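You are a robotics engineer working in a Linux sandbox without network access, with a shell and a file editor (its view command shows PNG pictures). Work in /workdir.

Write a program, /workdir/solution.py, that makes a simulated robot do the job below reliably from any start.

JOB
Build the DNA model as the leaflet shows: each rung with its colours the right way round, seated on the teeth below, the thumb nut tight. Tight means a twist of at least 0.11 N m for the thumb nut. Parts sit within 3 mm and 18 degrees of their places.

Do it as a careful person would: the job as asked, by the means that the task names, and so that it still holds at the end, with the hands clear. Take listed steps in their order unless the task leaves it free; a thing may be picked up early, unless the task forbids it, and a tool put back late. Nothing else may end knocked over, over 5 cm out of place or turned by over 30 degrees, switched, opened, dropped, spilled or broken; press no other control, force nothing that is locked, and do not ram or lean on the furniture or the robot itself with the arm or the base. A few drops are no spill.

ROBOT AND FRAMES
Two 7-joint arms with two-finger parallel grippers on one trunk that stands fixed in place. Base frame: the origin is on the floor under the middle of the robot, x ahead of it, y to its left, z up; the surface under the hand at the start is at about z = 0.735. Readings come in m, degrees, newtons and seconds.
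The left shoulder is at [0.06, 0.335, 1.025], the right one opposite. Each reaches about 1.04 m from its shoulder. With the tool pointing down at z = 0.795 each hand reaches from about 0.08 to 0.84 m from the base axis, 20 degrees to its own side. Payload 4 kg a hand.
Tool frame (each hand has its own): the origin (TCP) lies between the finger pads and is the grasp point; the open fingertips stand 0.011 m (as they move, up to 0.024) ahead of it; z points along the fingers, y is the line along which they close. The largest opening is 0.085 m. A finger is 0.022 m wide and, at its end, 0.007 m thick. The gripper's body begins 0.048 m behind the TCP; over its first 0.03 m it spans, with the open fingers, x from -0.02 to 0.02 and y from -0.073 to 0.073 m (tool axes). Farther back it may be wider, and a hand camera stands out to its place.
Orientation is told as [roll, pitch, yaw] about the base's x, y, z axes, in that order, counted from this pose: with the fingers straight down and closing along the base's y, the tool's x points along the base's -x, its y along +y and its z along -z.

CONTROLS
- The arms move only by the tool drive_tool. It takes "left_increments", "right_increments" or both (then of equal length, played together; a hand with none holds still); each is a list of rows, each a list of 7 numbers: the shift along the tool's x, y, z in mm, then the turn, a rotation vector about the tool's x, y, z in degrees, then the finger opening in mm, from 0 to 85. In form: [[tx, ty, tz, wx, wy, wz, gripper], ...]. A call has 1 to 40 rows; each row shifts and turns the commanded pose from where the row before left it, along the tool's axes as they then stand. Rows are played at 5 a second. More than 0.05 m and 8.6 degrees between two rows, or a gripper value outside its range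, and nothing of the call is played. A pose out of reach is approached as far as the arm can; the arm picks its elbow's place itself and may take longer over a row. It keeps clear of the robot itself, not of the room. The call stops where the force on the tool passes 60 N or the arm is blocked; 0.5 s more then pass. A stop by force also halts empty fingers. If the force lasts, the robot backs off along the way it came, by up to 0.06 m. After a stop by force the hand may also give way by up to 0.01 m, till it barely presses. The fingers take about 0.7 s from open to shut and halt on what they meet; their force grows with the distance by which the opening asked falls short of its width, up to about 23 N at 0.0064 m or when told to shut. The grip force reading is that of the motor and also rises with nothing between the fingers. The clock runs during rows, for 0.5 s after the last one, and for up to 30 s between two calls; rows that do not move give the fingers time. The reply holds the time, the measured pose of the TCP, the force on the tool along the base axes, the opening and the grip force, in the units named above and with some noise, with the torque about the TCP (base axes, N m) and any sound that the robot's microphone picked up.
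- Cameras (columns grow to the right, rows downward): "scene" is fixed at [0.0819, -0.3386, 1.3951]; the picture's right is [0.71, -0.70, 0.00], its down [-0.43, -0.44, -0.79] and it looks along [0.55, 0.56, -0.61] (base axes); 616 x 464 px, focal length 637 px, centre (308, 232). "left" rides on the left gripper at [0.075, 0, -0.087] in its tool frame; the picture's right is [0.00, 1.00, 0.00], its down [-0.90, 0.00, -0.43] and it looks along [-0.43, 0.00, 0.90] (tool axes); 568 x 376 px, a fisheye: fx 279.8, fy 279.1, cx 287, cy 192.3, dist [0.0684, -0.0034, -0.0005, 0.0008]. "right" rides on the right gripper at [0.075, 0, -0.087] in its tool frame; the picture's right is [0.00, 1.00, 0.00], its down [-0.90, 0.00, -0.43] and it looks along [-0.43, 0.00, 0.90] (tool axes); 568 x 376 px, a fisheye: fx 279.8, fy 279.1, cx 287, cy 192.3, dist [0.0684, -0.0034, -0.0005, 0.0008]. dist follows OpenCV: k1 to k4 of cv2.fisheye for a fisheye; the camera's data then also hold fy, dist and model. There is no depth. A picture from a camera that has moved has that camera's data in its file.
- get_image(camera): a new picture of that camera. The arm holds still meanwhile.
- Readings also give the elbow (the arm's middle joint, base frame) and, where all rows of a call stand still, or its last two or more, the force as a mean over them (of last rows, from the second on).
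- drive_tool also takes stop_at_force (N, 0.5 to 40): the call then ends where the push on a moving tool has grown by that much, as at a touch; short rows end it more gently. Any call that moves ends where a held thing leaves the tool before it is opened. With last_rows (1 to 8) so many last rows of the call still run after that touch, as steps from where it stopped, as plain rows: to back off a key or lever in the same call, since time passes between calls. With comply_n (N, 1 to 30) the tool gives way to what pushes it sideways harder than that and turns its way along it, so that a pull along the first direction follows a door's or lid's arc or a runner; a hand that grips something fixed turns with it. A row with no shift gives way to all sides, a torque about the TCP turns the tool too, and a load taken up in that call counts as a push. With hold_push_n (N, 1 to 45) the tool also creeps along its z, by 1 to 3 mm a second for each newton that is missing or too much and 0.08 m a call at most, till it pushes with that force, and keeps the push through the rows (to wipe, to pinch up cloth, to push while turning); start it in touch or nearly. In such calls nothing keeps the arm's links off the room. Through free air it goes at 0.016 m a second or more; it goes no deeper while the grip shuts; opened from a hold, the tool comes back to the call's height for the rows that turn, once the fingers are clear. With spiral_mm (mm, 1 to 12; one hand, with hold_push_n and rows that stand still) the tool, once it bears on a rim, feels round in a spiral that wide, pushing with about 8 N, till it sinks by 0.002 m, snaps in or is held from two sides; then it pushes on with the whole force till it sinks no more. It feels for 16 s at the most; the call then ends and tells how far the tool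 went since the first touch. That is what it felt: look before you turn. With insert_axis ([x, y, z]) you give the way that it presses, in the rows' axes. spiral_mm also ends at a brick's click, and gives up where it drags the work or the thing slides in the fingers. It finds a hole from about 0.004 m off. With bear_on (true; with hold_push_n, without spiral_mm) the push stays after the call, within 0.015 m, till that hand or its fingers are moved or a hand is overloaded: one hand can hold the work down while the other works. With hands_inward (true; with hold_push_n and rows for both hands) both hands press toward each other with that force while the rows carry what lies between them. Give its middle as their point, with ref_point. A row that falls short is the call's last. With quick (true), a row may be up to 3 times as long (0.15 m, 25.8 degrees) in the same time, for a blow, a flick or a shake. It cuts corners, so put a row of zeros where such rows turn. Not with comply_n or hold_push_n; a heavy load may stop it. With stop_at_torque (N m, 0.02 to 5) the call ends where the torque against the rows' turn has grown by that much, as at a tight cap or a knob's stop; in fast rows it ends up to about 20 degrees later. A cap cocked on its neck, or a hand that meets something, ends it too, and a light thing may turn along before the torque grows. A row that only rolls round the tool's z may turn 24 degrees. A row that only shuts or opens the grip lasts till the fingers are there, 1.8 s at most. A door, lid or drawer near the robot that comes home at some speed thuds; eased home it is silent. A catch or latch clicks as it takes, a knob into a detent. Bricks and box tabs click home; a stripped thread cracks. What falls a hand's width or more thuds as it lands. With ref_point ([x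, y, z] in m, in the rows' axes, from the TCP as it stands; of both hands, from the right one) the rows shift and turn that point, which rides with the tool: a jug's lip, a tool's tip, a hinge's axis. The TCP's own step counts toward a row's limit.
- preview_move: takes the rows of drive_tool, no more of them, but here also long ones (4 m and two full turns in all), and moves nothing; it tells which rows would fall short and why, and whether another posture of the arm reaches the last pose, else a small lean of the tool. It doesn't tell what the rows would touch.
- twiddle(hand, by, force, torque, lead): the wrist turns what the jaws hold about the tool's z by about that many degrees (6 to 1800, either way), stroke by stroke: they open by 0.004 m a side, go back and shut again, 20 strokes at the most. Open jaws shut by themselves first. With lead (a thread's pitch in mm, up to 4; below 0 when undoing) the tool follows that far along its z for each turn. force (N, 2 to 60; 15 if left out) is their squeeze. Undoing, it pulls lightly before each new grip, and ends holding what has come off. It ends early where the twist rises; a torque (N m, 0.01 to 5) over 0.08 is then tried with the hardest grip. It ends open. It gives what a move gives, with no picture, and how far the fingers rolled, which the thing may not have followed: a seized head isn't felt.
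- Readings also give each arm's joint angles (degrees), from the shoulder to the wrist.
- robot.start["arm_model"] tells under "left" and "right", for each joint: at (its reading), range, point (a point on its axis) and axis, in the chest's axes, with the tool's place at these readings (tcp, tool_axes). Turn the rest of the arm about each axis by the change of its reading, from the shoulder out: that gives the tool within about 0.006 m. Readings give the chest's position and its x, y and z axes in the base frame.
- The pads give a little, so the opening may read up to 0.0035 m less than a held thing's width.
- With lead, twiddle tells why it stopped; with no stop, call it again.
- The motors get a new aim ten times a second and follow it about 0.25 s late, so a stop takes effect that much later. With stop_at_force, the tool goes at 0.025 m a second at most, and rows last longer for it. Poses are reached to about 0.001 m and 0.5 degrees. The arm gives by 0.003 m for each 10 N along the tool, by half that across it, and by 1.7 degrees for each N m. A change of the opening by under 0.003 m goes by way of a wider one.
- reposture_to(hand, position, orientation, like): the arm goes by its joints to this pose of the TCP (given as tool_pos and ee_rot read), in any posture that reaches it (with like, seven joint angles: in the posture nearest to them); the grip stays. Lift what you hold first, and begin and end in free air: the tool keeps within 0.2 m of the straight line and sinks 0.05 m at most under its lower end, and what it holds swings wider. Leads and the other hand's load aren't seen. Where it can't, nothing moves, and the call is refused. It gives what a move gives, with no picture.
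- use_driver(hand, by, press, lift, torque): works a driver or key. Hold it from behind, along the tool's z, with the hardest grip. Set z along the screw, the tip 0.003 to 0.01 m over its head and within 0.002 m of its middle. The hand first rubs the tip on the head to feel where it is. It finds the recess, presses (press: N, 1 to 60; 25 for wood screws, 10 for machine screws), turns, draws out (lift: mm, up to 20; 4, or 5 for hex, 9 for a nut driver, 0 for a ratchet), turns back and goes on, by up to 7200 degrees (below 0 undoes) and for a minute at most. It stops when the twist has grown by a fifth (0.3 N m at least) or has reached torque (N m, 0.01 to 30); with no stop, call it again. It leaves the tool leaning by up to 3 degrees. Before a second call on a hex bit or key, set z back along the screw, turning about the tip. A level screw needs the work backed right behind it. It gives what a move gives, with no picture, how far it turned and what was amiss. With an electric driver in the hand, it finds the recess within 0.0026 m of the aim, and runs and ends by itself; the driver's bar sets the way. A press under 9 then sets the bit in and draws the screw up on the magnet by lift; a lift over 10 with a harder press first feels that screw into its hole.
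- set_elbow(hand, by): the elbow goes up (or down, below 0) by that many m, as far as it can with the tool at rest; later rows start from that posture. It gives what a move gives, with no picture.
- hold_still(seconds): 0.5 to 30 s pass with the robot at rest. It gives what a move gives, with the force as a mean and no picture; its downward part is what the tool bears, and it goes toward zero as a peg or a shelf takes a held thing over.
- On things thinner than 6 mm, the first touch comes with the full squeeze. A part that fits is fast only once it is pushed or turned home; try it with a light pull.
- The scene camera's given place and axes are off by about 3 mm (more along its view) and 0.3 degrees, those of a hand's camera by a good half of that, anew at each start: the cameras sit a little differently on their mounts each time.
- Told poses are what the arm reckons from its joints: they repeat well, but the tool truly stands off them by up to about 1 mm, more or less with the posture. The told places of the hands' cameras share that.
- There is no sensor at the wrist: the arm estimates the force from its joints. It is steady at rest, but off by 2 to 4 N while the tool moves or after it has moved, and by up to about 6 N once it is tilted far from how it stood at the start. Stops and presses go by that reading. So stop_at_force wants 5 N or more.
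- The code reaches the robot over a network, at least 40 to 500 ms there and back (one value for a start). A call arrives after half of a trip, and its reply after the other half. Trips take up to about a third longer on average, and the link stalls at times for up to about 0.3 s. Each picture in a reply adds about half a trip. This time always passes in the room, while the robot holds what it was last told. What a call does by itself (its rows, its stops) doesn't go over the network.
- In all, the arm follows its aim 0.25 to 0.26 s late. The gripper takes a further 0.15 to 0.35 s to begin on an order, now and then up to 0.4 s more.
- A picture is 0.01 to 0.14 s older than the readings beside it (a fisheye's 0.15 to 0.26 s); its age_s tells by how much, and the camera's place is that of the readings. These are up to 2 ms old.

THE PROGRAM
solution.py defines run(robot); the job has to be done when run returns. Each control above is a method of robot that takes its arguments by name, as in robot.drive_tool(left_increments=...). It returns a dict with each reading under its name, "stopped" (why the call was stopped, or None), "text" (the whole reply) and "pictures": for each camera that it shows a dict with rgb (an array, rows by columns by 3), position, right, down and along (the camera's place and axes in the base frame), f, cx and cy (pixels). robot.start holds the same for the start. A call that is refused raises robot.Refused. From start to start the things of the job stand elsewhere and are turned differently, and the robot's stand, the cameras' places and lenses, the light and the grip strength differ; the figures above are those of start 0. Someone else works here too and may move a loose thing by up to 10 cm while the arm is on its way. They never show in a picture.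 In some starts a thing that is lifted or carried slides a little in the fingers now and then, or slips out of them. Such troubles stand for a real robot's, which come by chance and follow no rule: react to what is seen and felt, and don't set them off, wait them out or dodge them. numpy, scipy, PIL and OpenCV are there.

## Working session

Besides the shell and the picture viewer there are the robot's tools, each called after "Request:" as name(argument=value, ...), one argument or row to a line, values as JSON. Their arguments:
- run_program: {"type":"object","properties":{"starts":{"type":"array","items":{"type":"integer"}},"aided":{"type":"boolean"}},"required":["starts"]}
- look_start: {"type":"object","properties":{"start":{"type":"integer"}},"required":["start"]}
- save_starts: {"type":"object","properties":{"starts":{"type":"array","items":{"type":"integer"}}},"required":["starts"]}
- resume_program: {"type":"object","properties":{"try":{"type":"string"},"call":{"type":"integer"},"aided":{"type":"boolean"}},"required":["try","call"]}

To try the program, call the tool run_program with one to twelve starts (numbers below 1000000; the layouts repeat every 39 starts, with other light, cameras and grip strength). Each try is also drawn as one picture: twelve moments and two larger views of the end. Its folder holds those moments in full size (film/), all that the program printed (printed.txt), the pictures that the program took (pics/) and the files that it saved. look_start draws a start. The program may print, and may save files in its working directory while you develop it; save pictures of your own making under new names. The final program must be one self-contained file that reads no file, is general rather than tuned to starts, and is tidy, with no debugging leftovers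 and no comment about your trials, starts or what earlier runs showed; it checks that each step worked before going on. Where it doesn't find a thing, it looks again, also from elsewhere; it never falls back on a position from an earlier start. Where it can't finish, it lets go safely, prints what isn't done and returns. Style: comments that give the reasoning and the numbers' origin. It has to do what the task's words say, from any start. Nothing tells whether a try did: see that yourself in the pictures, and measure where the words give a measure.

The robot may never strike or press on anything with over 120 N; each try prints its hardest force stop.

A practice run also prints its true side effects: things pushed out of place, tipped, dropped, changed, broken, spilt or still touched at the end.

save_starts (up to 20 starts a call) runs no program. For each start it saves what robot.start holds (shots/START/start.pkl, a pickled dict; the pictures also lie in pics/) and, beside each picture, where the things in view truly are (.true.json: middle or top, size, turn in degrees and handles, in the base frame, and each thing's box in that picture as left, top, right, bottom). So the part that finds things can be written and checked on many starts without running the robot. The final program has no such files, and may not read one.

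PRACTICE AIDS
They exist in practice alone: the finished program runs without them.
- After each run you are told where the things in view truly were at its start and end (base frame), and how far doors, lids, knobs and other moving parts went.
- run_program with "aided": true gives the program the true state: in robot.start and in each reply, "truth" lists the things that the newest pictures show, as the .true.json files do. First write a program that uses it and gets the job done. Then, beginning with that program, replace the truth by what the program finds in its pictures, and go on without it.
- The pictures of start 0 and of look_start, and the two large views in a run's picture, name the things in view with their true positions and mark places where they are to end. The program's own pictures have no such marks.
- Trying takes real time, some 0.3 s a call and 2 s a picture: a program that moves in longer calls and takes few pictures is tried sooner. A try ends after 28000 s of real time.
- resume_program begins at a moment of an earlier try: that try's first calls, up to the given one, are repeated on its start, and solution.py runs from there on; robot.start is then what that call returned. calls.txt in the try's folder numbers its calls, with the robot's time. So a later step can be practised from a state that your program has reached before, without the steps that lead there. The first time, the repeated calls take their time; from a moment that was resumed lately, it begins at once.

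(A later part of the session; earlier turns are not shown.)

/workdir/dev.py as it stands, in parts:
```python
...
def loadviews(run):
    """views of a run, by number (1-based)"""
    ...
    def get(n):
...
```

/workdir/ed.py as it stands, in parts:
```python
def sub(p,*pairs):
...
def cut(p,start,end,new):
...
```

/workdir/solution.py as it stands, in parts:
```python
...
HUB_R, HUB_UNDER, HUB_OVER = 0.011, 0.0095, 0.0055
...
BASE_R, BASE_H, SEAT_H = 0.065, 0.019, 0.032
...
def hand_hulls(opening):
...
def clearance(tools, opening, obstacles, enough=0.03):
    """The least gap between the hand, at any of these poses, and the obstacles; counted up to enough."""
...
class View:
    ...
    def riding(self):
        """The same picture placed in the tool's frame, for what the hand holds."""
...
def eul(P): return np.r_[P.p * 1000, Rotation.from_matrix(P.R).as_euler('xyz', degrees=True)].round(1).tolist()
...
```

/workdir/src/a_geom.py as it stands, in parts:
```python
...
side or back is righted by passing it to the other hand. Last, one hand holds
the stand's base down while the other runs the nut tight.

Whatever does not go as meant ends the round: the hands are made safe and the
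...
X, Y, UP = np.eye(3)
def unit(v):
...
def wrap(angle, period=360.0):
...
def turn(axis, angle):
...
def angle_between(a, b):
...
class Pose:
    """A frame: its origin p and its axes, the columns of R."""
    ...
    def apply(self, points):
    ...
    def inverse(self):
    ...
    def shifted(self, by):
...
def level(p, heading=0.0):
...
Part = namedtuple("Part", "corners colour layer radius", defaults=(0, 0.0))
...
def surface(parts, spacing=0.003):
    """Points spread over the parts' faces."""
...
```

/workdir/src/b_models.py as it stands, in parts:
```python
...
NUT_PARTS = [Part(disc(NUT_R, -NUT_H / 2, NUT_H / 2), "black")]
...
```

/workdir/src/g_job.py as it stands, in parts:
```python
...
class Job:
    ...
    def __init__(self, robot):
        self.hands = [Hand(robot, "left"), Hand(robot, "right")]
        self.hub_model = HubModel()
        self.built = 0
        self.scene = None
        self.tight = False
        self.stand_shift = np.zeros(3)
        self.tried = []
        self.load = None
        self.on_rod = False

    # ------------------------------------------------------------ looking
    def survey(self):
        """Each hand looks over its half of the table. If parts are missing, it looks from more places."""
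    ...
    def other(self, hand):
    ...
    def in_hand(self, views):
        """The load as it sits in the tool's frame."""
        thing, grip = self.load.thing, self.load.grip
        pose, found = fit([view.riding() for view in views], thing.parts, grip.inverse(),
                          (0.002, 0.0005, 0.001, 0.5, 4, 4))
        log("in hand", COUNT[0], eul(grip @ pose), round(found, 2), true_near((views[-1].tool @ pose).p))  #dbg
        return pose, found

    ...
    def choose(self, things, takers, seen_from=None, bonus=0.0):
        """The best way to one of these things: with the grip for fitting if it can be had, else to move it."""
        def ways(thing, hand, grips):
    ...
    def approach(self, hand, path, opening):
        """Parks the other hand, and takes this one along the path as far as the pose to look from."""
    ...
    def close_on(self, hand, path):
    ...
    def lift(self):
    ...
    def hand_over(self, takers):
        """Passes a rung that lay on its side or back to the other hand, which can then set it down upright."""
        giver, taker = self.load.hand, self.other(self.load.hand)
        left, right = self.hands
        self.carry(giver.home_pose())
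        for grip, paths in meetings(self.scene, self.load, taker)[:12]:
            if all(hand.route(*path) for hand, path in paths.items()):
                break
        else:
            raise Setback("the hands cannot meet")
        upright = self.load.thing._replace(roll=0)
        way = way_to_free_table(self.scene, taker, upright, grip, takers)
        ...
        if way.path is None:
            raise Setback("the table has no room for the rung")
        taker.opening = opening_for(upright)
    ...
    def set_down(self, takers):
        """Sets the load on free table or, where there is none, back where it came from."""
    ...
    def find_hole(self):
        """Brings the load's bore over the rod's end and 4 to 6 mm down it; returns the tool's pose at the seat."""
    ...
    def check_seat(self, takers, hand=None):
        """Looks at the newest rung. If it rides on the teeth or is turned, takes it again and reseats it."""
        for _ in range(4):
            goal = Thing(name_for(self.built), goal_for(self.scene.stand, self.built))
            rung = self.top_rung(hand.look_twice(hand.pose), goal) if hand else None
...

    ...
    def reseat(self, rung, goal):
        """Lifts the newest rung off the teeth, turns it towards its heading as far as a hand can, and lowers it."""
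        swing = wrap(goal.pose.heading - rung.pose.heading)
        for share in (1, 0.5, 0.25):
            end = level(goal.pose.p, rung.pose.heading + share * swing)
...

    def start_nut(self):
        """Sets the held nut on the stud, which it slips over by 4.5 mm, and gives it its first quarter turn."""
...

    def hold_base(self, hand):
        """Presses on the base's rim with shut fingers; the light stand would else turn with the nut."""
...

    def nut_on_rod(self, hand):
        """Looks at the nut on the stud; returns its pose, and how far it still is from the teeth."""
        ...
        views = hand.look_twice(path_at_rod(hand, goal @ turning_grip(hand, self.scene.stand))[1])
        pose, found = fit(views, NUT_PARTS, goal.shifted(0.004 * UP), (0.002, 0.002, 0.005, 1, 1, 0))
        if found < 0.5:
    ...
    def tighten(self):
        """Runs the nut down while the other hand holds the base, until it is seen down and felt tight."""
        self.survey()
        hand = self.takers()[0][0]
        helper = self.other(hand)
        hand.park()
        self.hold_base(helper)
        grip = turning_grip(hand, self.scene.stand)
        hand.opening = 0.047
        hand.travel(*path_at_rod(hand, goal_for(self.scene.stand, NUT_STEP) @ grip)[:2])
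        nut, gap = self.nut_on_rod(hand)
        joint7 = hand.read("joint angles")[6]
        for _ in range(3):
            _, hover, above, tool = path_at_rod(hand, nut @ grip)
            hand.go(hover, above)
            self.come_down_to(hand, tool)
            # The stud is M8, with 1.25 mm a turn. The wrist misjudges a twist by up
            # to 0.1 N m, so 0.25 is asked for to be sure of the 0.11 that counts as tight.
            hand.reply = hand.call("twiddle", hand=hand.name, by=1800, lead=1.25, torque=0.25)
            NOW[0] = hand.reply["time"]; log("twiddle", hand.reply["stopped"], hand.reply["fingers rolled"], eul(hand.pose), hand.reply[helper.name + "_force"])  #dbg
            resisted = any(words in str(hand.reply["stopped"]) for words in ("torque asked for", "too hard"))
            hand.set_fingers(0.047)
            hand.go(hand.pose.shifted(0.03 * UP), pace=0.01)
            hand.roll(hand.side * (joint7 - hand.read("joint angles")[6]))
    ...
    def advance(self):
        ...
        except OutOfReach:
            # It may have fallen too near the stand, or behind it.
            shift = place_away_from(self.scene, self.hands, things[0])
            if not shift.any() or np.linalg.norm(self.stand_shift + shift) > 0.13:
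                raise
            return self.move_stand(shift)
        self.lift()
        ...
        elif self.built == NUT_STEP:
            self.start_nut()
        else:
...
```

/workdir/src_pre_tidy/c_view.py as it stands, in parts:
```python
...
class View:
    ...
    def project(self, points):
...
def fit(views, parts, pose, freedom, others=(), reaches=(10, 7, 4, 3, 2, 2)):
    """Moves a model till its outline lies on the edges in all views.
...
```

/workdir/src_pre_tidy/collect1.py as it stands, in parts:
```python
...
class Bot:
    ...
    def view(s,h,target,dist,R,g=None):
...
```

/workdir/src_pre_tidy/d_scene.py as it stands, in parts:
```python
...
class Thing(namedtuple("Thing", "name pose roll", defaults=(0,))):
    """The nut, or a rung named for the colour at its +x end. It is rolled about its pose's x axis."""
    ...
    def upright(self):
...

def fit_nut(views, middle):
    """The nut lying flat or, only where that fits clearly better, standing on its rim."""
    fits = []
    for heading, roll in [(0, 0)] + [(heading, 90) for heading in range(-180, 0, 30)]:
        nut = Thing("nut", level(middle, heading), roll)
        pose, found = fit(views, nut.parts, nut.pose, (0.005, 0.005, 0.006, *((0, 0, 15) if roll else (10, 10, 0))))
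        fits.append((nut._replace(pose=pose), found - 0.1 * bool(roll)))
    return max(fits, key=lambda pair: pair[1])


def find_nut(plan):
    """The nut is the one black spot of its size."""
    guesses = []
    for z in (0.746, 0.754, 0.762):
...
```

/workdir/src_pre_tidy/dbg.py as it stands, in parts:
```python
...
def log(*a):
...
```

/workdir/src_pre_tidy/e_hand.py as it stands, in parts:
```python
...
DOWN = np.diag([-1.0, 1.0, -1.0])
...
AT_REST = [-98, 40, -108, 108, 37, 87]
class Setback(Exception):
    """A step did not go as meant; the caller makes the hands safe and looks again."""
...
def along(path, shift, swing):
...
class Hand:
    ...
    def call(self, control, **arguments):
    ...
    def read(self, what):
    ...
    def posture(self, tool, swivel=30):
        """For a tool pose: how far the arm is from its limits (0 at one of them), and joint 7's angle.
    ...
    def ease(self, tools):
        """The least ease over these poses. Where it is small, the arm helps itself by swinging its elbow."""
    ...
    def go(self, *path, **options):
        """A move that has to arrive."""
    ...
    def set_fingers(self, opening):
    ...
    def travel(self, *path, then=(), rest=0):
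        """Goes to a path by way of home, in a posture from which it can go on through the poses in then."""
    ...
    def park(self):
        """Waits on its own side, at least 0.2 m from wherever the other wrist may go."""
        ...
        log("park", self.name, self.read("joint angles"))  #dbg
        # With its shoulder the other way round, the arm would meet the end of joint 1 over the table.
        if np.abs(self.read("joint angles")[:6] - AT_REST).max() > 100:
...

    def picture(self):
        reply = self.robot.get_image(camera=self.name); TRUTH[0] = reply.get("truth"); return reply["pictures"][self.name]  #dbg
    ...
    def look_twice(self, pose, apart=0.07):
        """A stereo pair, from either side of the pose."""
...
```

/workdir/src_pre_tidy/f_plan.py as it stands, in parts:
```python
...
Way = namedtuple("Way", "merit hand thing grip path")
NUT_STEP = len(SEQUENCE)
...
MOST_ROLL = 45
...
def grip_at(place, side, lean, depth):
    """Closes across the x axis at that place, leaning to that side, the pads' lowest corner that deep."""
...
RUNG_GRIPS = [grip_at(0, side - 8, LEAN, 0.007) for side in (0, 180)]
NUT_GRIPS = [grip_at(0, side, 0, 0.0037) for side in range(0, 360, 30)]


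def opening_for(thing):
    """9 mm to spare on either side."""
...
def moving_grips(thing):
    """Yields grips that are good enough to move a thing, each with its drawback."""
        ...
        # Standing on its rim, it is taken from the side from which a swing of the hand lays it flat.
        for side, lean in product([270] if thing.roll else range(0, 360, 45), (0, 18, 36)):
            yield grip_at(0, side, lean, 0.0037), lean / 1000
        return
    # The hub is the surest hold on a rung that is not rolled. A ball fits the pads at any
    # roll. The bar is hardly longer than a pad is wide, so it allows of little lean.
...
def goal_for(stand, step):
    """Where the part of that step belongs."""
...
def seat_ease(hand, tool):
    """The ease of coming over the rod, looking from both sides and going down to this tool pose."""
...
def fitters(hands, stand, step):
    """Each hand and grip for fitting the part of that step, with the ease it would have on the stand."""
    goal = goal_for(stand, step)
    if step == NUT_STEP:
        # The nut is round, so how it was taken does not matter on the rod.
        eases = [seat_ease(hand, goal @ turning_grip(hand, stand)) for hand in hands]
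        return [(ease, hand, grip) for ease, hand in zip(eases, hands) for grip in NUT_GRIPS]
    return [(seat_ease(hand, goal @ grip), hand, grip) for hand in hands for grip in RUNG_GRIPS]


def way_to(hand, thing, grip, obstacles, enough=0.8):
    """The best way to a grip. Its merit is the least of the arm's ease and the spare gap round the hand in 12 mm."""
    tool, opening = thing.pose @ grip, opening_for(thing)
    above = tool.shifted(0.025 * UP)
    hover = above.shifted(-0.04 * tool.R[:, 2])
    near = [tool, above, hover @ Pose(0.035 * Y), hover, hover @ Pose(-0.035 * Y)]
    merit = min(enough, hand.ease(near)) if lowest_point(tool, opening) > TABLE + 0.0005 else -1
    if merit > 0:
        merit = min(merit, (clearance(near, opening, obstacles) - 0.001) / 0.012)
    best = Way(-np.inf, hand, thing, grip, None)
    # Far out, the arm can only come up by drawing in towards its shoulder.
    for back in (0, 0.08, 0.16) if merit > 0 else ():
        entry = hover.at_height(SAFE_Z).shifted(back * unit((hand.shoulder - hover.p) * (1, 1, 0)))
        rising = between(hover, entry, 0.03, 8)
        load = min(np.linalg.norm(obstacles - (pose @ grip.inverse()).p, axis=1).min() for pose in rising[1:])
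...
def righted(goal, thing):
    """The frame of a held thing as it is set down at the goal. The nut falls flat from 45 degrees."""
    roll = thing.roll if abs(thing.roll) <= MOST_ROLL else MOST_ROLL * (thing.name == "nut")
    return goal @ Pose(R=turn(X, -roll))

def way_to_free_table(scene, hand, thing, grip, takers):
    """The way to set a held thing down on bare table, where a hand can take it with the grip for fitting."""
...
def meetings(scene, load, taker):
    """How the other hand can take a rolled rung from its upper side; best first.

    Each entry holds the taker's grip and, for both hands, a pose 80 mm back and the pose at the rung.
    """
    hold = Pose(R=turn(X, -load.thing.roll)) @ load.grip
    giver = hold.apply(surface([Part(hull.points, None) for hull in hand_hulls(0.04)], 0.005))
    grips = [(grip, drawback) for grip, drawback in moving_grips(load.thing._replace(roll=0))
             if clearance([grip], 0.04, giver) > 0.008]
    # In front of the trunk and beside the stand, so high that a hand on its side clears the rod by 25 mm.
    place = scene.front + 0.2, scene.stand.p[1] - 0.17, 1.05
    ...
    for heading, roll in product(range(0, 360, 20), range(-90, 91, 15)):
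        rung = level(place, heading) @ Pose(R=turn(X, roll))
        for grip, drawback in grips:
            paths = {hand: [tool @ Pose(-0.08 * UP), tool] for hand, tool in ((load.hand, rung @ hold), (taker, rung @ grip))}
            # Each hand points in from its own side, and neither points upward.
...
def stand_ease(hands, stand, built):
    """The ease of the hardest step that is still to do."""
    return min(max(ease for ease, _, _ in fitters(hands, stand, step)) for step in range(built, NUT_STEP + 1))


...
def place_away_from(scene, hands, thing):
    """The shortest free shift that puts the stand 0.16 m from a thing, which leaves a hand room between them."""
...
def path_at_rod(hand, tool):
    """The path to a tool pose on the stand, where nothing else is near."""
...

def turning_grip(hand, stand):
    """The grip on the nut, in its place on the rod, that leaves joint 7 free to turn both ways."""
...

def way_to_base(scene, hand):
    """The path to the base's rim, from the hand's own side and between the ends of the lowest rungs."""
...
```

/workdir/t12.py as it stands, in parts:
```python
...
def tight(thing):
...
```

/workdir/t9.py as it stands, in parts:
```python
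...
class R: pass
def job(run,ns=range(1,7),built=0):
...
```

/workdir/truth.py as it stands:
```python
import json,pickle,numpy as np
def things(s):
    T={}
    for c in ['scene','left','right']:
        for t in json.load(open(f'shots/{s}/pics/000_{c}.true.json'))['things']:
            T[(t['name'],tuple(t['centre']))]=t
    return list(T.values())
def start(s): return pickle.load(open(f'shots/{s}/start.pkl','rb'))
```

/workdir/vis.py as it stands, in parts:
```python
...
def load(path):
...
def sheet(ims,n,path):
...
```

```bash
cd /workdir && grep -E "examine [0-9]+ nut" runs/020_start{9,16,40,44,15}/log.txt | cut -c1-170; sed -n 1,60p dev.py
```

```text
runs/020_start9/log.txt:1965.3 examine 216 nut [705.8, -179.9, 740.8, -0.4, 0.6, -0.0] 0 0.75 [ 4.  -0.8 -3.7] TRUE thumb nut d=[-1.2, -0.9, -1.2] yaw 58.0 tilt 0
runs/020_start9/log.txt:2044.8 examine 224 nut [373.1, 149.8, 741.4, 0.4, 0.3, 0.0] 0 0.93 [ 0.4 -0.3 -0.5] TRUE thumb nut d=[0.1, -0.2, -0.6] yaw 57.0 tilt 0
runs/020_start9/log.txt:2123.1 examine 232 nut [556.0, 227.1, 740.8, 0.4, 0.2, 0.0] 0 0.97 [-0.2 -0.6 -1. ] TRUE thumb nut d=[-1.0, 0.1, -1.2] yaw 48.0 tilt 0
runs/020_start9/log.txt:2191.8 examine 240 nut [432.2, 363.2, 741.4, -0.1, 0.6, 0.0] 0 0.95 [ 0.2 -0.1 -0.4] TRUE thumb nut d=[-0.8, 0.2, -0.6] yaw -32.0 tilt 180
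runs/020_start16/log.txt:1991.0 examine 229 nut [696.2, -145.9, 744.3, 0.8, 3.8, -0.1] 0 0.65 [ 0.8  0.6 -0.2] TRUE thumb nut d=[-0.8, 0.1, -1.7] yaw -158.0 tilt 18
runs/020_start16/log.txt:2064.1 examine 237 nut [374.7, 149.4, 742.0, 0.0, -0.4, -0.0] 0 0.98 [ 2.5 -0.5 -0.3] TRUE thumb nut d=[0.7, -0.6, 0.0] yaw -158.0 tilt 0
runs/020_start16/log.txt:2136.3 examine 245 nut [539.3, 266.5, 742.3, 0.0, 0.2, -0.0] 0 0.99 [ 0.7  0.4 -0.1] TRUE thumb nut d=[-0.7, 0.5, 0.3] yaw 131.0 tilt 180
runs/020_start40/log.txt:2241.5 examine 233 nut [648.1, -123.4, 749.6, -0.8, -0.0, 0.0] 0 0.9 [ 2.8  0.1 -1.1] TRUE thumb nut d=[1.1, -0.4, -0.4] yaw 12.0 tilt 0
runs/020_start40/log.txt:2328.6 examine 241 nut [374.9, 150.0, 740.7, -0.3, 0.2, 0.0] 0 0.89 [ 0.4  0.4 -1.5] TRUE thumb nut d=[-0.1, 0.0, -1.3] yaw 73.0 tilt 0
runs/020_start40/log.txt:2399.1 examine 249 nut [384.1, 392.5, 740.6, -0.1, -1.5, -0.0] 0 1.0 [ 0.3  0.2 -1.3] TRUE thumb nut d=[-0.9, -0.5, -1.4] yaw 93.0 tilt 0
runs/020_start44/log.txt:2028.0 examine 247 nut [709.9, -201.6, 758.0, -0.2, 1.0, -0.0] 0 0.77 [ 2.1  0.8 -1.5] TRUE thumb nut d=[-1.1, 0.4, -0.0] yaw -90.0 tilt 0
runs/020_start44/log.txt:2096.3 examine 255 nut [427.0, -114.5, 741.5, -0.3, 1.8, -0.0] 0 0.94 [ 1.   0.2 -0.4] TRUE thumb nut d=[0.0, -0.5, -0.5] yaw -82.0 tilt 180
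runs/020_start44/log.txt:2395.1 examine 301 nut [529.1, -379.9, 748.4, -0.7, 0.1, 0.6] 0 0.1 [ 2.6 -3.5  0.1] TRUE folded gr d=[-98.9, 83.1, 3.4] yaw -91.0 tilt 0
runs/020_start15/log.txt:1801.2 examine 221 nut [686.4, -162.7, 757.7, -0.4, 0.8, -0.0] 0 0.78 [0.5 0.2 0.2] TRUE thumb nut d=[-1.6, 0.3, -0.3] yaw -90.0 tilt 0
runs/020_start15/log.txt:1885.5 examine 229 nut [375.3, -150.2, 741.7, -0.2, -0.5, 0.0] 0 0.85 [ 2.9 -0.6 -0. ] TRUE thumb nut d=[0.3, -0.2, -0.3] yaw 60.0 tilt 0
runs/020_start15/log.txt:1957.2 examine 237 nut [451.6, 229.4, 741.4, 0.5, -0.3, -0.0] 0 0.85 [ 3.  -0.2 -0.3] TRUE thumb nut d=[0.6, 0.4, -0.6] yaw 13.0 tilt 0
runs/020_start15/log.txt:2035.0 examine 245 nut [374.7, -150.7, 742.1, -1.2, 1.4, -0.0] 0 0.89 [ 2.7 -0.5  0.3] TRUE thumb nut d=[0.7, 0.3, 0.1] yaw 74.0 tilt 0
import glob,sys,time
exec(''.join(open(f).read() for f in sorted(glob.glob('/workdir/src/[a-z]_*.py'))))
import vis, ds, truth
from vis import sheet
from PIL import Image
np.set_printoptions(precision=4,suppress=True,linewidth=200)
def tool_of(st,h): return Pose(st[h+'_tool_pos'],Rotation.from_euler('xyz',st[h+'_ee_rot'],degrees=True).as_matrix()@np.diag([-1.,1,-1]))
def mkviews(run):
    err={}
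    L=ds.looks(run); wood={}; out=[]
    for d in L:
        h=d['hand']
        if h not in wood: wood[h]=np.median(d['rgb'][100:220,150:420].reshape(-1,3),0)
        if h not in err: err[h]=mount_error(d,0.085,wood[h])
        v=View(d,d['state'][h+'_gripper_width'],err[h],wood[h]); v.tag=d['tag']; v.truth=d['truth']; v.hand=h; v.state=d['state']
        out.append(v)
    return out
def show(v,parts,f=3,pad=12,box_=None,mask=False):
    im=(255*np.clip(v.rgb*np.array([1.12,1,0.79])*0.7,0,1)**0.8).astype(np.uint8)
    if mask: im[v.clear==0,0]//=2; im[v.clear==0,2]+=60
    pts=[v.project(p) for c,p,n in outline(parts,v.eye,v.pixel)]
    P=np.vstack(pts) if pts else np.zeros((0,2))
    if box_ is None:
        Q=np.clip(P,0,[567,375]) if len(P) else np.array([[0,0],[60,60]]); a=np.maximum(Q.min(0)-pad,0).astype(int); b=np.minimum(Q.max(0)+pad,[568,376]).astype(int)
    else: a,b=np.array(box_[:2]),np.array(box_[2:])
    im=cv2.resize(im[a[1]:b[1],a[0]:b[0]],None,fx=f,fy=f,interpolation=cv2.INTER_CUBIC)
    for q in P: 
        x,y=np.round((q-a+0.5)*f-0.5).astype(int)
        cv2.rectangle(im,(int(x),int(y)),(int(x)+(f>2),int(y)+(f>2)),(255,0,255),-1)
    return im
def tpose(t): return level(t['centre'],t['yaw'])
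def tcol(t): return 'red' if 'red' in t['name'] else 'yellow'
def fitdims(model,D,cases,free,iters=4,reach=3):
    """cases: (views,pose). model(D in mm)."""
    D=np.array(D,float); n=len(D)
    for it in range(iters):
        H=np.eye(n)/3.**2; g=np.zeros(n); Q=[]
        for ci,(V,P) in enumerate(cases):
            P,q=fit(V,model(D),P,free); cases[ci]=(V,P); Q.append(round(q,2)); obs=[]
            for i,v in enumerate(V):
                pp=model(D)
                for k in range(len(pp)):
                    for c,pt,nn in outline(placed([p._replace(colour=p.colour if m==k else None) for m,p in enumerate(pp)],P),v.eye,v.pixel):
                        o,cl=find_edges(v,c,pt,nn,reach); ok=cl>0.2
                        if ok.sum(): obs.append((i,k,unit(pt+nn*(o*v.pixel*np.linalg.norm(pt-v.eye,axis=1))[:,None]-v.eye)[ok]))
            def res(x):
                pp=model(D+x[:n]); Pn=P@Pose(x[n:n+3]/1000,Rotation.from_rotvec(x[n+3:n+6],degrees=True).as_matrix()); dv=x[n+6:].reshape(-1,3)
                return np.concatenate([(r@Pn.R@silhouette(pp[k],Pn.inverse().apply(V[i].eye+dv[i]/1000))[2].T).max(1)/V[i].pixel for i,k,r in obs])
            m=n+6+3*len(V); r0=res(np.zeros(m)); J=np.array([(res(np.eye(m)[i]*0.02)-r0)/0.02 for i in range(m)]).T; W=1/(1+(r0/0.8)**2)
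            h=J.T@(J*W[:,None]); b=J.T@(W*r0); h[n:,n:]+=np.diag(1/np.r_[np.array(free[:3])*1000+1e-3,np.array(free[3:])+1e-3,np.full(3*len(V),0.6)]**2)
            K=h[:n,n:]@np.linalg.inv(h[n:,n:]); H+=h[:n,:n]-K@h[n:,:n]; g+=b[:n]-K@b[n:]
        D-=np.linalg.solve(H,g); print(D.round(2),Q)
    return D
import pickle,json
def loadviews(run):
    """views of a run, by number (1-based)"""
    M=[]
    with open(f'/workdir/runs/{run}/views.pkl','rb') as f:
        while True:
            try: M.append(pickle.load(f))
```

```bash
cd /workdir && cat > t13.py <<'E'
from dev import *
ims=[]
for run,n,p,tilt in [('9',224,(373.1,149.8,741.4),0),('9',232,(556,227.1,740.8),0),('16',237,(374.7,149.4,742),0),('40',249,(384.1,392.5,740.6),0),('15',237,(451.6,229.4,741.4),0),('9',240,(432.2,363.2,741.4),180),('16',245,(539.3,266.5,742.3),180),('44',255,(427,-114.5,741.5),180)]:
    g=loadviews('020_start'+run)
    for k in (n-1,n):
        v=g(k); c=v.project(np.array([p])/1000)[0].astype(int)
        im=np.asarray(v.lens['rgb'])[c[1]-40:c[1]+40,c[0]-40:c[0]+40].astype(np.float32)/255
        im=cv2.resize((np.clip(im*2.2,0,1)**0.7*255).astype(np.uint8),None,fx=4,fy=4,interpolation=cv2.INTER_CUBIC)
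        cv2.putText(im,f'{run} {tilt}',(5,22),0,0.7,(255,0,255),2); ims.append(im)
sheet(ims,4,'v/a.png')
E
python t13.py
```

```text
(no output)
```

View /workdir/v/a.png

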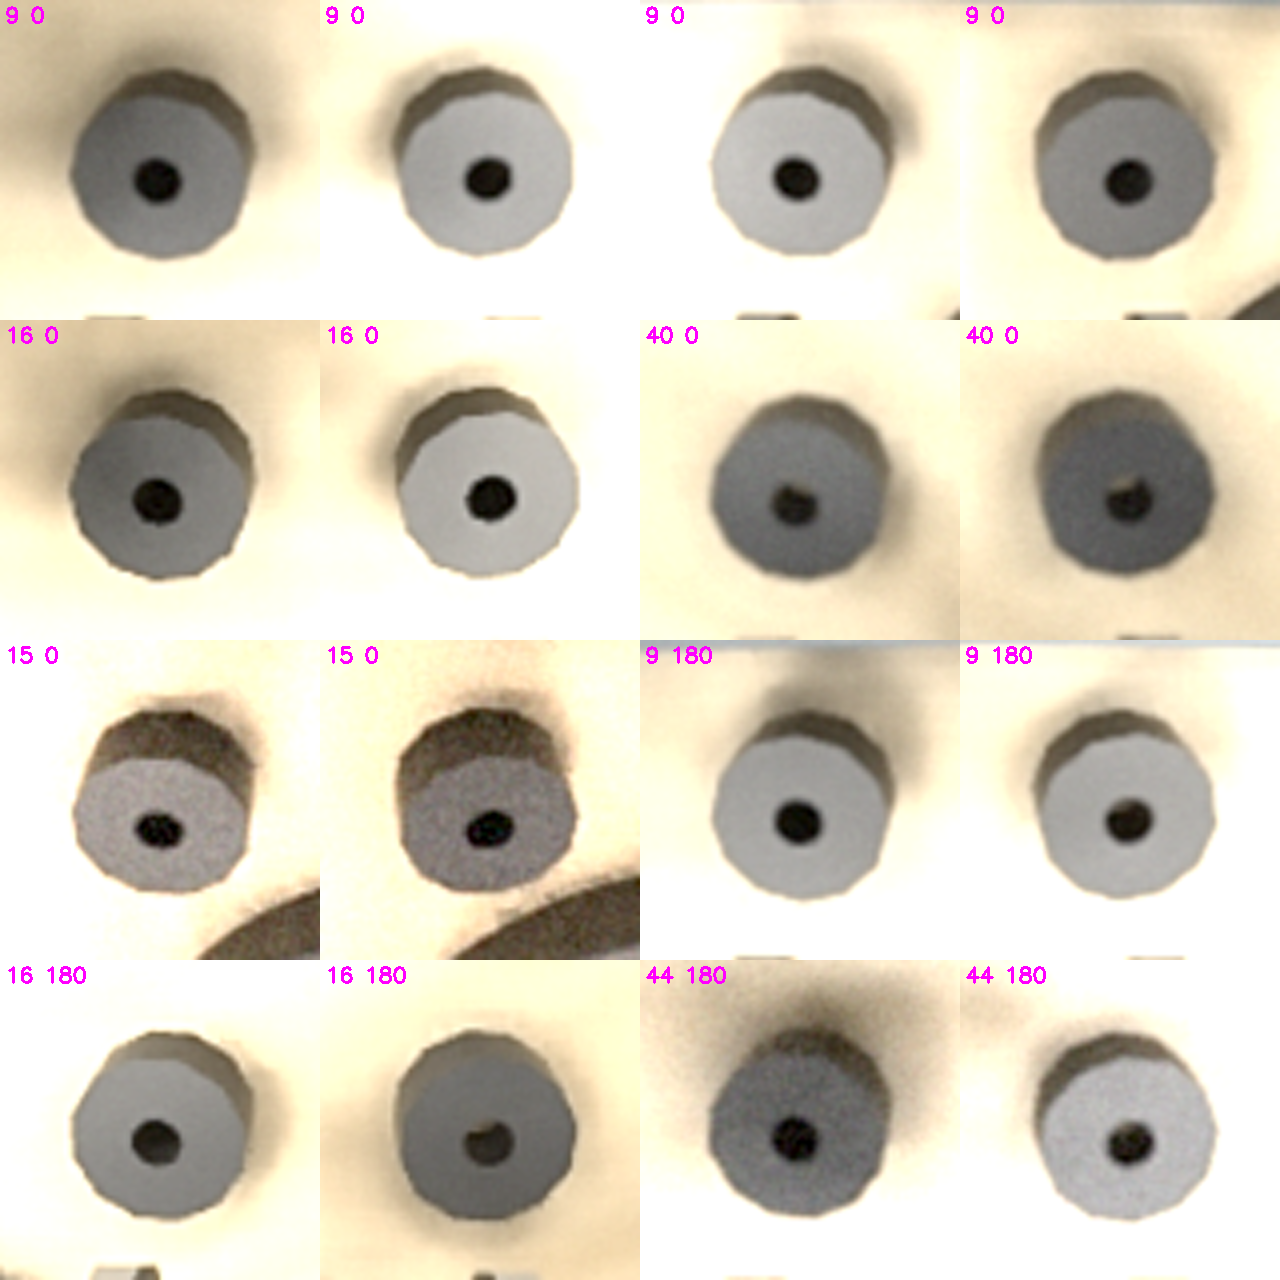

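```bash
cd /workdir && grep -h " park " runs/01[6-9]*/log.txt runs/020*/log.txt | sed 's/[][]/ /g' | awk '$9<0' | wc -l; grep -l " park " runs/020*/log.txt | while read f; do grep " park " $f | sed 's/[][]/ /g' | awk -v f=$f '$9<0{n++} END{if(n)print f,n}'; done; cat > t14.py <<'E'
from t9 import *
import re
def fit2(views, middle):
    fits=[]
    for pose in [level(middle)]+[Pose(middle, turn(turn(UP,a)@X,18)) for a in range(0,360,60)]:
        p,f=fit(views,NUT_PARTS,pose,(0.005,0.005,0.006,10,10,0)); fits.append((round(f,2),round(p.tilt)))
    return fits
for r in sorted(glob.glob('runs/01[89]_*')+glob.glob('runs/020_*')):
    L=[l for l in open(r+'/log.txt') if re.search(r'examine \d+ nut',l)][:1]
    for l in L:
        n=int(l.split()[2]); p=np.array(eval(re.search(r'\[.*?\]',l).group(0))[:3])/1000; g=loadviews(r[5:])
        print(r[5:],l.split()[-1],p[2].round(4),fit2([g(n-1),g(n)],p),flush=True)
E
python t14.py; python - <<'E'
import truth,json,glob
out=[]
for s in range(39):
    T={tuple(t['centre']):t for f in glob.glob(f'/workdir/shots/{s}/pics/*.true.json') for t in (lambda j: j if isinstance(j,list) else j.get('things',[]))(json.load(open(f)))}
    out+=[(s,t['centre'][2],t.get('tilt')) for t in T.values() if 'nut' in t['name'] and t.get('tilt')]
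print(out)
E
```

```text
5
runs/020_start13/log.txt 5
018_start14 0 0.7576 [(0.83, 1), (0.52, 16), (0.54, 19), (0.54, 19), (0.61, 16), (0.76, 15), (0.7, 16)]
018_start17 0 0.7415 [(0.91, 2), (0.82, 7), (0.89, 7), (0.91, 7), (0.89, 7), (0.81, 15), (0.78, 15)]
018_start19 0 0.7418 [(0.89, 1), (0.68, 12), (0.89, 8), (0.88, 8), (0.78, 10), (0.75, 16), (0.72, 16)]
018_start2 22 0.7438 [(0.54, 4), (0.39, 13), (0.91, 22), (0.93, 22), (0.41, 14), (0.38, 18), (0.41, 18)]
018_start20 0 0.75 [(0.98, 1), (0.98, 4), (0.94, 5), (0.98, 3), (0.88, 4), (0.75, 10), (0.98, 2)]
018_start21 0 0.7411 [(0.78, 1), (0.62, 11), (0.7, 11), (0.71, 12), (0.63, 10), (0.75, 14), (0.66, 16)]
018_start22 0 0.7576 [(0.74, 0), (0.55, 16), (0.55, 17), (0.6, 17), (0.45, 17), (0.63, 16), (0.71, 16)]
018_start26 0 0.7417 [(0.89, 1), (0.86, 5), (0.88, 7), (0.89, 8), (0.86, 7), (0.78, 13), (0.77, 13)]
018_start28 0 0.7415 [(0.8, 1), (0.57, 10), (0.79, 10), (0.77, 10), (0.59, 11), (0.65, 16), (0.64, 15)]
018_start33 0 0.7431 [(0.97, 2), (0.86, 10), (0.95, 8), (0.96, 8), (0.79, 11), (0.84, 15), (0.82, 15)]
018_start36 0 0.7571 [(0.88, 1), (0.64, 13), (0.67, 12), (0.69, 12), (0.65, 14), (0.71, 16), (0.71, 17)]
018_start4 0 0.758 [(0.88, 0), (0.74, 13), (0.68, 14), (0.59, 16), (0.65, 18), (0.74, 17), (0.62, 15)]
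019_start6 0 0.7573 [(0.81, 1), (0.82, 2), (0.8, 4), (0.81, 4), (0.82, 2), (0.82, 6), (0.83, 5)]
019_start7 0 0.7573 [(0.91, 0), (0.73, 11), (0.6, 14), (0.6, 14), (0.6, 17), (0.79, 17), (0.65, 13)]
020_start10 0 0.7403 [(0.87, 1), (0.71, 9), (0.75, 13), (0.78, 12), (0.69, 11), (0.75, 16), (0.7, 15)]
020_start15 0 0.7577 [(0.78, 1), (0.6, 14), (0.56, 14), (0.57, 13), (0.55, 14), (0.68, 17), (0.64, 17)]
020_start16 18 0.7443 [(0.65, 4), (0.45, 11), (0.89, 18), (0.9, 18), (0.41, 14), (0.49, 17), (0.44, 17)]
020_start40 0 0.7496 [(0.9, 1), (0.74, 11), (0.9, 5), (0.9, 3), (0.88, 5), (0.9, 4), (0.8, 5)]
020_start42 0 0.7601 [(0.91, 1), (0.64, 15), (0.69, 14), (0.67, 13), (0.58, 16), (0.7, 17), (0.74, 16)]
020_start44 0 0.758 [(0.77, 1), (0.52, 15), (0.58, 13), (0.56, 13), (0.53, 14), (0.61, 17), (0.57, 16)]
020_start50 0 0.7579 [(0.78, 1), (0.64, 16), (0.57, 19), (0.6, 20), (0.53, 18), (0.61, 16), (0.78, 15)]
020_start51 0 0.7574 [(0.77, 1), (0.44, 20), (0.28, 18), (0.29, 18), (0.35, 19), (0.31, 17), (0.29, 17)]
020_start9 0 0.7408 [(0.76, 1), (0.76, 1), (0.78, 6), (0.79, 6), (0.75, 2), (0.72, 8), (0.72, 7)]
[(2, 0.747, 22), (13, 0.747, 20), (16, 0.746, 18), (25, 0.754, 16), (32, 0.746, 18), (35, 0.754, 20)]
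```

```bash
cd /workdir && cp -r src src_020 && python - <<'E'
from ed import *
cut('d_scene.py','def fit_nut(views, middle):','def find_nut(plan):','''def fit_nut(views, middle):
    """The nut lying flat or, only where that fits clearly better, aslant on a board's edge or on its rim."""
    guesses = [Thing("nut", level(middle))]
    guesses += [Thing("nut", level(middle, heading) @ Pose(R=turn(X, 18))) for heading in range(0, 360, 60)]
    guesses += [Thing("nut", level(middle, heading), 90) for heading in range(-180, 0, 30)]
    fits = []
    for nut in guesses:
        pose, found = fit(views, nut.parts, nut.pose, (0.005, 0.005, 0.006, *((0, 0, 15) if nut.roll else (10, 10, 0))))
        fits.append((nut._replace(pose=pose), found - 0.1 * (not nut.upright)))
    return max(fits, key=lambda pair: pair[1])


''')
sub('f_plan.py','''NUT_GRIPS = [grip_at(0, side, 0, 0.0037) for side in range(0, 360, 30)]
''','''# The nut has twelve flats. On it the pads stop 3.5 mm above its base.
NUT_GRIPS = [grip_at(0, 0, lean, 0.0037) for lean in (0, 18, 36)]


def all_round(grip):
    """A grip on the nut, and the same grip on each of its other flats."""
    return [level((0, 0, 0), side) @ grip for side in range(0, 360, 30)]
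''',
'''        for side, lean in product([270] if thing.roll else range(0, 360, 45), (0, 18, 36)):
            yield grip_at(0, side, lean, 0.0037), lean / 1000
        return
''','''        for side, grip in product([270] if thing.roll else range(0, 360, 45), NUT_GRIPS):
            yield level((0, 0, 0), side) @ grip, 0
        return
''',
'''    goal = goal_for(stand, step)
    if step == NUT_STEP:
        # The nut is round, so how it was taken does not matter on the rod.
        eases = [seat_ease(hand, goal @ turning_grip(hand, stand)) for hand in hands]
        return [(ease, hand, grip) for ease, hand in zip(eases, hands) for grip in NUT_GRIPS]
    return [(seat_ease(hand, goal @ grip), hand, grip) for hand in hands for grip in RUNG_GRIPS]
''','''    goal = goal_for(stand, step)
    if step < NUT_STEP:
        return [(seat_ease(hand, goal @ grip), hand, grip) for hand in hands for grip in RUNG_GRIPS]
    # The nut may go on at any heading, so the side from which it was taken does not matter on the rod.
    eases = [(seat_ease(hand, goal @ best_side(hand, goal, grip)), hand, grip) for hand in hands for grip in NUT_GRIPS]
    return [(ease, hand, side) for ease, hand, grip in eases for side in all_round(grip)]


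def best_side(hand, goal, grip):
    """That grip on the nut from the side that suits the arm on the rod and keeps joint 7 off its ends."""
    return max(all_round(grip), key=lambda side: min(seat_ease(hand, goal @ side), 0.4)
               - abs(hand.posture(goal @ side)[1]) / 1000)


def turner(hands, stand):
    """The ease, the hand and the grip for turning the nut: upright, and with joint 7 free to turn both ways."""
    goal, options = goal_for(stand, NUT_STEP), []
    for hand in hands:
        grip = min(all_round(NUT_GRIPS[0]), key=lambda side: abs(hand.posture(goal @ side)[1] + 40 * hand.side))
        options.append((seat_ease(hand, goal @ grip), hand, grip))
    return max(options, key=lambda option: option[0])
''',
'''    """The frame of a held thing as it is set down at the goal. The nut falls flat from 45 degrees."""
    roll = thing.roll if abs(thing.roll) <= MOST_ROLL else MOST_ROLL * (thing.name == "nut")
''','''    """The frame of a held thing as it is set down at the goal. Off its rim, the nut falls flat from 45 degrees."""
    roll = thing.roll if abs(thing.roll) <= MOST_ROLL else MOST_ROLL * (thing.name == "nut" and thing.roll == 90)
''',
'''    """How the other hand can take a rolled rung from its upper side; best first.

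    Each entry holds the taker's grip and, for both hands, a pose 80 mm back and the pose at the rung.
    """
    hold = Pose(R=turn(X, -load.thing.roll)) @ load.grip
    giver = hold.apply(surface([Part(hull.points, None) for hull in hand_hulls(0.04)], 0.005))
    grips = [(grip, drawback) for grip, drawback in moving_grips(load.thing._replace(roll=0))
             if clearance([grip], 0.04, giver) > 0.008]
''','''    """How the other hand can take a rolled part from its upper side; best first.

    Each entry holds the taker's grip and, for both hands, a pose 80 mm back and the pose at the part.
    """
    hold, opening = Pose(R=turn(X, -load.thing.roll)) @ load.grip, opening_for(load.thing)
    giver = hold.apply(surface([Part(hull.points, None) for hull in hand_hulls(opening)], 0.005))
    grips = [(grip, drawback) for grip, drawback in moving_grips(load.thing._replace(roll=0))
             if clearance([grip], opening, giver) > 0.008]
''',
'''        rung = level(place, heading) @ Pose(R=turn(X, roll))
''','''        part = level(place, heading) @ Pose(R=turn(X, roll))
''','((load.hand, rung @ hold), (taker, rung @ grip))','((load.hand, part @ hold), (taker, part @ grip))',
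'''    return min(max(ease for ease, _, _ in fitters(hands, stand, step)) for step in range(built, NUT_STEP + 1))
''','''    rungs = [max(ease for ease, _, _ in fitters(hands, stand, step)) for step in range(built, NUT_STEP)]
    return min(rungs + [turner(hands, stand)[0]])
''')
cut('f_plan.py','def turning_grip(hand, stand):','def way_to_base','')
sub('g_job.py','''        self.tight = False
''','''        self.threaded = self.tight = False
''',
'''        pose, found = fit([view.riding() for view in views], thing.parts, grip.inverse(),
                          (0.002, 0.0005, 0.001, 0.5, 4, 4))
''','''        # The pads centre and square a rung across its bar; the nut's axes may lie any way round.
        freedom = (0.0015, 0.0015, 0.001, 4, 4, 0) if thing.name == "nut" else (0.002, 0.0005, 0.001, 0.5, 4, 4)
        pose, found = fit([view.riding() for view in views], thing.parts, grip.inverse(), freedom)
''',
'"""Passes a rung that lay on its side or back to the other hand, which can then set it down upright."""','"""Passes a part that is on its side or back to the other hand, which can then set it down upright."""',
'"the table has no room for the rung"','"the table has no room for the part"',
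'''        for _ in range(4):
            goal = Thing(name_for''','''        for _ in range(6):
            goal = Thing(name_for''',
'''        swing = wrap(goal.pose.heading - rung.pose.heading)
''','''        # A longer swing could take the wrist through its lock.
        swing = np.clip(wrap(goal.pose.heading - rung.pose.heading), -65, 65)
''',
'''            # It may have fallen too near the stand, or behind it.
            shift = place_away_from(self.scene, self.hands, things[0])
            if not shift.any() or np.linalg.norm(self.stand_shift + shift) > 0.13:
                raise
''','''            # It may have fallen too near the stand, or behind it. Lying on the base, it would only ride along.
            shift = place_away_from(self.scene, self.hands, things[0])
            on_base = np.linalg.norm((things[0].pose.p - self.scene.stand.p)[:2]) < BASE_R - HUB_R
            if on_base or not shift.any() or np.linalg.norm(self.stand_shift + shift) > 0.13:
                raise
''','self.start_nut()','self.set_nut()')
cut('g_job.py','    def start_nut(self):','    def hold_base','''    def set_nut(self):
        """Sets the held nut on the stud, which it slips over by 4.5 mm before the thread takes."""
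        _, hand, nut, grip, _ = self.load
        self.load = self.load._replace(grip=best_side(hand, goal_for(self.scene.stand, NUT_STEP), grip))
        self.find_hole()
        self.load = None
        hand.set_fingers(opening_for(nut))
        hand.go(hand.pose.shifted(0.03 * UP), pace=0.01)

    def turn_nut_over(self, hand, grip, pose):
        """Lifts the loose nut off the stud and has the other hand set it on the table the other way up."""
        path = path_at_rod(hand, pose @ grip)
        self.close_on(hand, path)
        self.load = Way(0, hand, Thing("nut", pose, 180), NUT_GRIPS[0], path)
        self.lift()
        self.on_rod = False
        takers = self.takers()
        self.hand_over(takers)
        self.set_down(takers)

''')
cut('g_job.py','    def nut_on_rod(self, hand):','        pose, found = fit(views, NUT_PARTS','''    def nut_on_rod(self, hand, grip):
        """Looks at the nut on the stud; returns its pose, and how far it still is from the teeth."""
        goal = goal_for(self.scene.stand, NUT_STEP)
        views = hand.look_twice(path_at_rod(hand, goal @ grip)[1])
''')
cut('g_job.py','        self.survey()\n        hand = self.takers()[0][0]','        joint7 = hand.read','''        self.survey()
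        _, hand, grip = turner(self.hands, self.scene.stand)
        helper, path = self.other(hand), path_at_rod(hand, goal_for(self.scene.stand, NUT_STEP) @ grip)
        if not self.threaded:
            # Both its faces look alike, but the thread takes from one only: upside down, the
            # nut drops to the teeth. The right way up it stands 7 mm above them.
            self.approach(hand, path, 0.047)
            nut, gap = self.nut_on_rod(hand, grip)
            if gap < 0.003:
                return self.turn_nut_over(hand, grip, nut)
            self.threaded = True
        hand.park()
        self.hold_base(helper)
        hand.opening = 0.047
        hand.travel(*path[:2])
        nut, gap = self.nut_on_rod(hand, grip)
''')
sub('g_job.py','''        for _ in range(3):
            _, hover, above, tool = path_at_rod(hand, nut @ grip)''','''        for _ in range(5):
            _, hover, above, tool = path_at_rod(hand, nut @ grip)''',
'''"too hard"))
''','''"too hard"))
            end = hand.pose
''',
'''            nut, gap = self.nut_on_rod(hand)
            if resisted and gap < 0.002:
''','''            nut, gap = self.nut_on_rod(hand, grip)
            # Fingers that have crept off their place may have felt the top rung, not the nut.
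            if resisted and gap < 0.002 and np.linalg.norm(end.p - (nut @ grip).p) < 0.0045:
''',
'''            self.on_rod = False
            raise Setback("the nut is not on the rod")''','''            self.on_rod = self.threaded = False
            raise Setback("the nut is not on the rod")''')
cut('e_hand.py','''        # With its shoulder the other way round''','    def picture(self):','''        # With its shoulder or its wrist the other way round, the arm would meet a joint's end over the table.
        if np.abs(self.read("joint angles")[:6] - AT_REST).max() > 100:
            rest = self.pose
            # Joint 6 can only change its sign by way of a pose in line with the forearm.
            for pose in [self.in_line()] * 2 * bool(self.read("joint angles")[5] < 0) + [rest]:
                with suppress(Setback):
                    self.reposture(pose, AT_REST + [joint7])
        self.parked = True

    def in_line(self):
        """The tool's pose with the wrist held straight."""
        tool = self.pose
        wrist = tool.p - self.links[2] * tool.R[:, 2]
        ahead = unit(wrist - self.read("elbow"))
        swing = turn(unit(np.cross(tool.R[:, 2], ahead)), angle_between(tool.R[:, 2], ahead))
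        return Pose(wrist + self.links[2] * ahead, swing @ tool.R)

    def reposture(self, pose, like):
        self.reply = self.call("reposture_to", hand=self.name, position=pose.p.tolist(), like=like,
                               orientation=Rotation.from_matrix(pose.R @ DOWN).as_euler("xyz", degrees=True).tolist())
        log("repostured", self.read("joint angles"), eul(self.pose), self.reply["stopped"])  #dbg

''')
sub('a_geom.py','''the stand's base down while the other runs the nut tight.
''','''the stand's base down while the other runs the nut tight; a nut that proves
to be upside down is taken off again and turned over.
''')
E
python mk.py && grep -n "turning_grip\|NUT_GRIPS" solution.py; cat > t15.py <<'E'
from t9 import *
import re
for r in sorted(glob.glob('runs/018_*')+glob.glob('runs/019_*')):
    L=open(r+'/log.txt').read().splitlines(); i=[k for k,l in enumerate(L) if '=== step 11 round 0' in l][0]
    n=int([l for l in L[i:] if ' survey ' in l][0].split()[2])
    J=job(r[5:],range(n-5,n+1),11); sc=J.scene; t0=time.time(); tk=J.takers()
    for hand in J.hands: hand.home=np.array([sc.front+0.2,sc.stand.p[1]+0.25*hand.side,1.03])
    th=[t for t in sc.things if t.name=='nut']; w,d=J.choose(th,tk); t1=time.time()
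    goal=goal_for(sc.stand,11); g=best_side(w.hand,goal,w.grip)
    e,h,tg=turner(J.hands,sc.stand)
    M=meetings(sc,Way(0,h,Thing('nut',goal,180),NUT_GRIPS[0],None),J.other(h)); t2=time.time()
    fw=way_to_free_table(sc,J.other(h),Thing('nut',goal),M[0][0],tk)
    print(r[5:],len(tk),w.hand.name,d,round(w.merit,2),eul(w.grip)[4],'side',eul(g)[5],round(seat_ease(w.hand,goal@g),2),'turner',h.name,round(e,2),len(M),eul(M[0][0])[3:],[(eul(p[1])[3:],round(hh.ease(p),2)) for hh,p in M[0][1].items()],round(fw.merit,2),'%.1f %.1f %.1f'%(t1-t0,t2-t1,time.time()-t2),flush=True)
E
python t15.py
```

```text
1919 lines
1053:NUT_GRIPS = [grip_at(0, 0, lean, 0.0037) for lean in (0, 18, 36)]
1076:        for side, grip in product([270] if thing.roll else range(0, 360, 45), NUT_GRIPS):
1137:    eases = [(seat_ease(hand, goal @ best_side(hand, goal, grip)), hand, grip) for hand in hands for grip in NUT_GRIPS]
1151:        grip = min(all_round(NUT_GRIPS[0]), key=lambda side: abs(hand.posture(goal @ side)[1] + 40 * hand.side))
1724:        self.load = Way(0, hand, Thing("nut", pose, 180), NUT_GRIPS[0], path)
018_start14 72 right True 0.77 36.0 side 150.0 0.58 turner left 1.61 56 [-180.0, 18.0, -90.0] [([-90.0, 0.0, 180.0], np.float64(0.58)), ([-180.0, -72.0, 90.0], np.float64(0.79))] 0.8 1.1 0.2 1.9
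018_start17 48 right True 0.8 36.0 side 180.0 0.49 turner left 0.23 56 [180.0, 0.0, 90.0] [([-90.0, 0.0, 180.0], np.float64(0.54)), ([-90.0, 90.0, 0.0], np.float64(0.63))] 0.8 0.5 0.2 1.7
018_start19 72 right True 0.8 36.0 side 180.0 0.87 turner left 1.61 56 [-180.0, 18.0, -90.0] [([-90.0, 0.0, 180.0], np.float64(0.57)), ([-180.0, -72.0, 90.0], np.float64(0.8))] 0.8 0.7 0.2 1.6
018_start2 60 right False 0.49 18.0 side -165.0 0.39 turner left 1.01 56 [-180.0, 18.0, -90.0] [([-90.0, 0.0, 180.0], np.float64(0.57)), ([-180.0, -72.0, 90.0], np.float64(0.79))] 0.8 0.4 0.2 2.0
018_start20 48 right True 0.48 36.0 side 180.0 0.85 turner left 0.14 56 [180.0, 0.0, 90.0] [([90.0, 0.0, 0.0], np.float64(1.05)), ([-90.0, -90.0, 0.0], np.float64(1.13))] 0.8 0.6 0.2 1.7
018_start21 60 right True 0.68 18.0 side -150.0 0.45 turner left 1.58 56 [180.0, 18.0, 90.0] [([90.0, 0.0, 0.0], np.float64(0.61)), ([-180.0, -72.0, 90.0], np.float64(0.89))] 0.8 0.4 0.2 1.4
018_start22 72 right True 0.69 36.0 side 150.0 0.48 turner left 1.57 56 [-180.0, 18.0, -90.0] [([-90.0, 0.0, 180.0], np.float64(0.58)), ([-180.0, -72.0, 90.0], np.float64(0.79))] 0.8 0.9 0.2 1.6
018_start26 60 right True 0.78 18.0 side -150.0 0.33 turner left 0.53 56 [180.0, 0.0, 90.0] [([-90.0, 0.0, 180.0], np.float64(0.58)), ([-90.0, 90.0, 0.0], np.float64(0.59))] 0.8 0.5 0.2 2.0
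018_start28 72 right True 0.8 18.0 side 180.0 0.69 turner left 1.1 56 [180.0, 0.0, 90.0] [([90.0, 0.0, 0.0], np.float64(1.06)), ([-90.0, -90.0, 0.0], np.float64(1.13))] 0.8 0.5 0.2 1.9
018_start33 72 right True 0.8 36.0 side 150.0 0.81 turner left 0.71 56 [180.0, 0.0, 90.0] [([90.0, 0.0, 0.0], np.float64(1.56)), ([-90.0, -90.0, 0.0], np.float64(1.35))] 0.8 0.4 0.2 1.5
018_start36 48 right True 0.8 36.0 side 180.0 0.61 turner left 0.14 56 [180.0, 0.0, 90.0] [([90.0, 0.0, 0.0], np.float64(1.05)), ([-90.0, -90.0, 0.0], np.float64(1.15))] 0.8 0.6 0.2 1.7
018_start4 72 right True 0.8 36.0 side 180.0 1.06 turner left 1.46 56 [180.0, 0.0, 90.0] [([-90.0, 0.0, 180.0], np.float64(0.55)), ([-90.0, 90.0, 0.0], np.float64(0.56))] 0.8 0.9 0.2 1.9
019_start6 60 right True 0.75 36.0 side 180.0 0.93 turner left 0.44 56 [180.0, 0.0, 90.0] [([90.0, 0.0, 0.0], np.float64(1.04)), ([-90.0, -90.0, 0.0], np.float64(1.14))] 0.8 0.6 0.2 1.9
019_start7 60 right True 0.76 18.0 side 180.0 0.41 turner left 1.4 56 [180.0, 0.0, 90.0] [([-90.0, 0.0, 180.0], np.float64(0.57)), ([-90.0, 90.0, 0.0], np.float64(0.58))] 0.8 0.6 0.2 1.7<sys>:0: UserWarning: Gimbal lock detected. Setting third angle to zero since it is not possible to uniquely determine all angles.
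```

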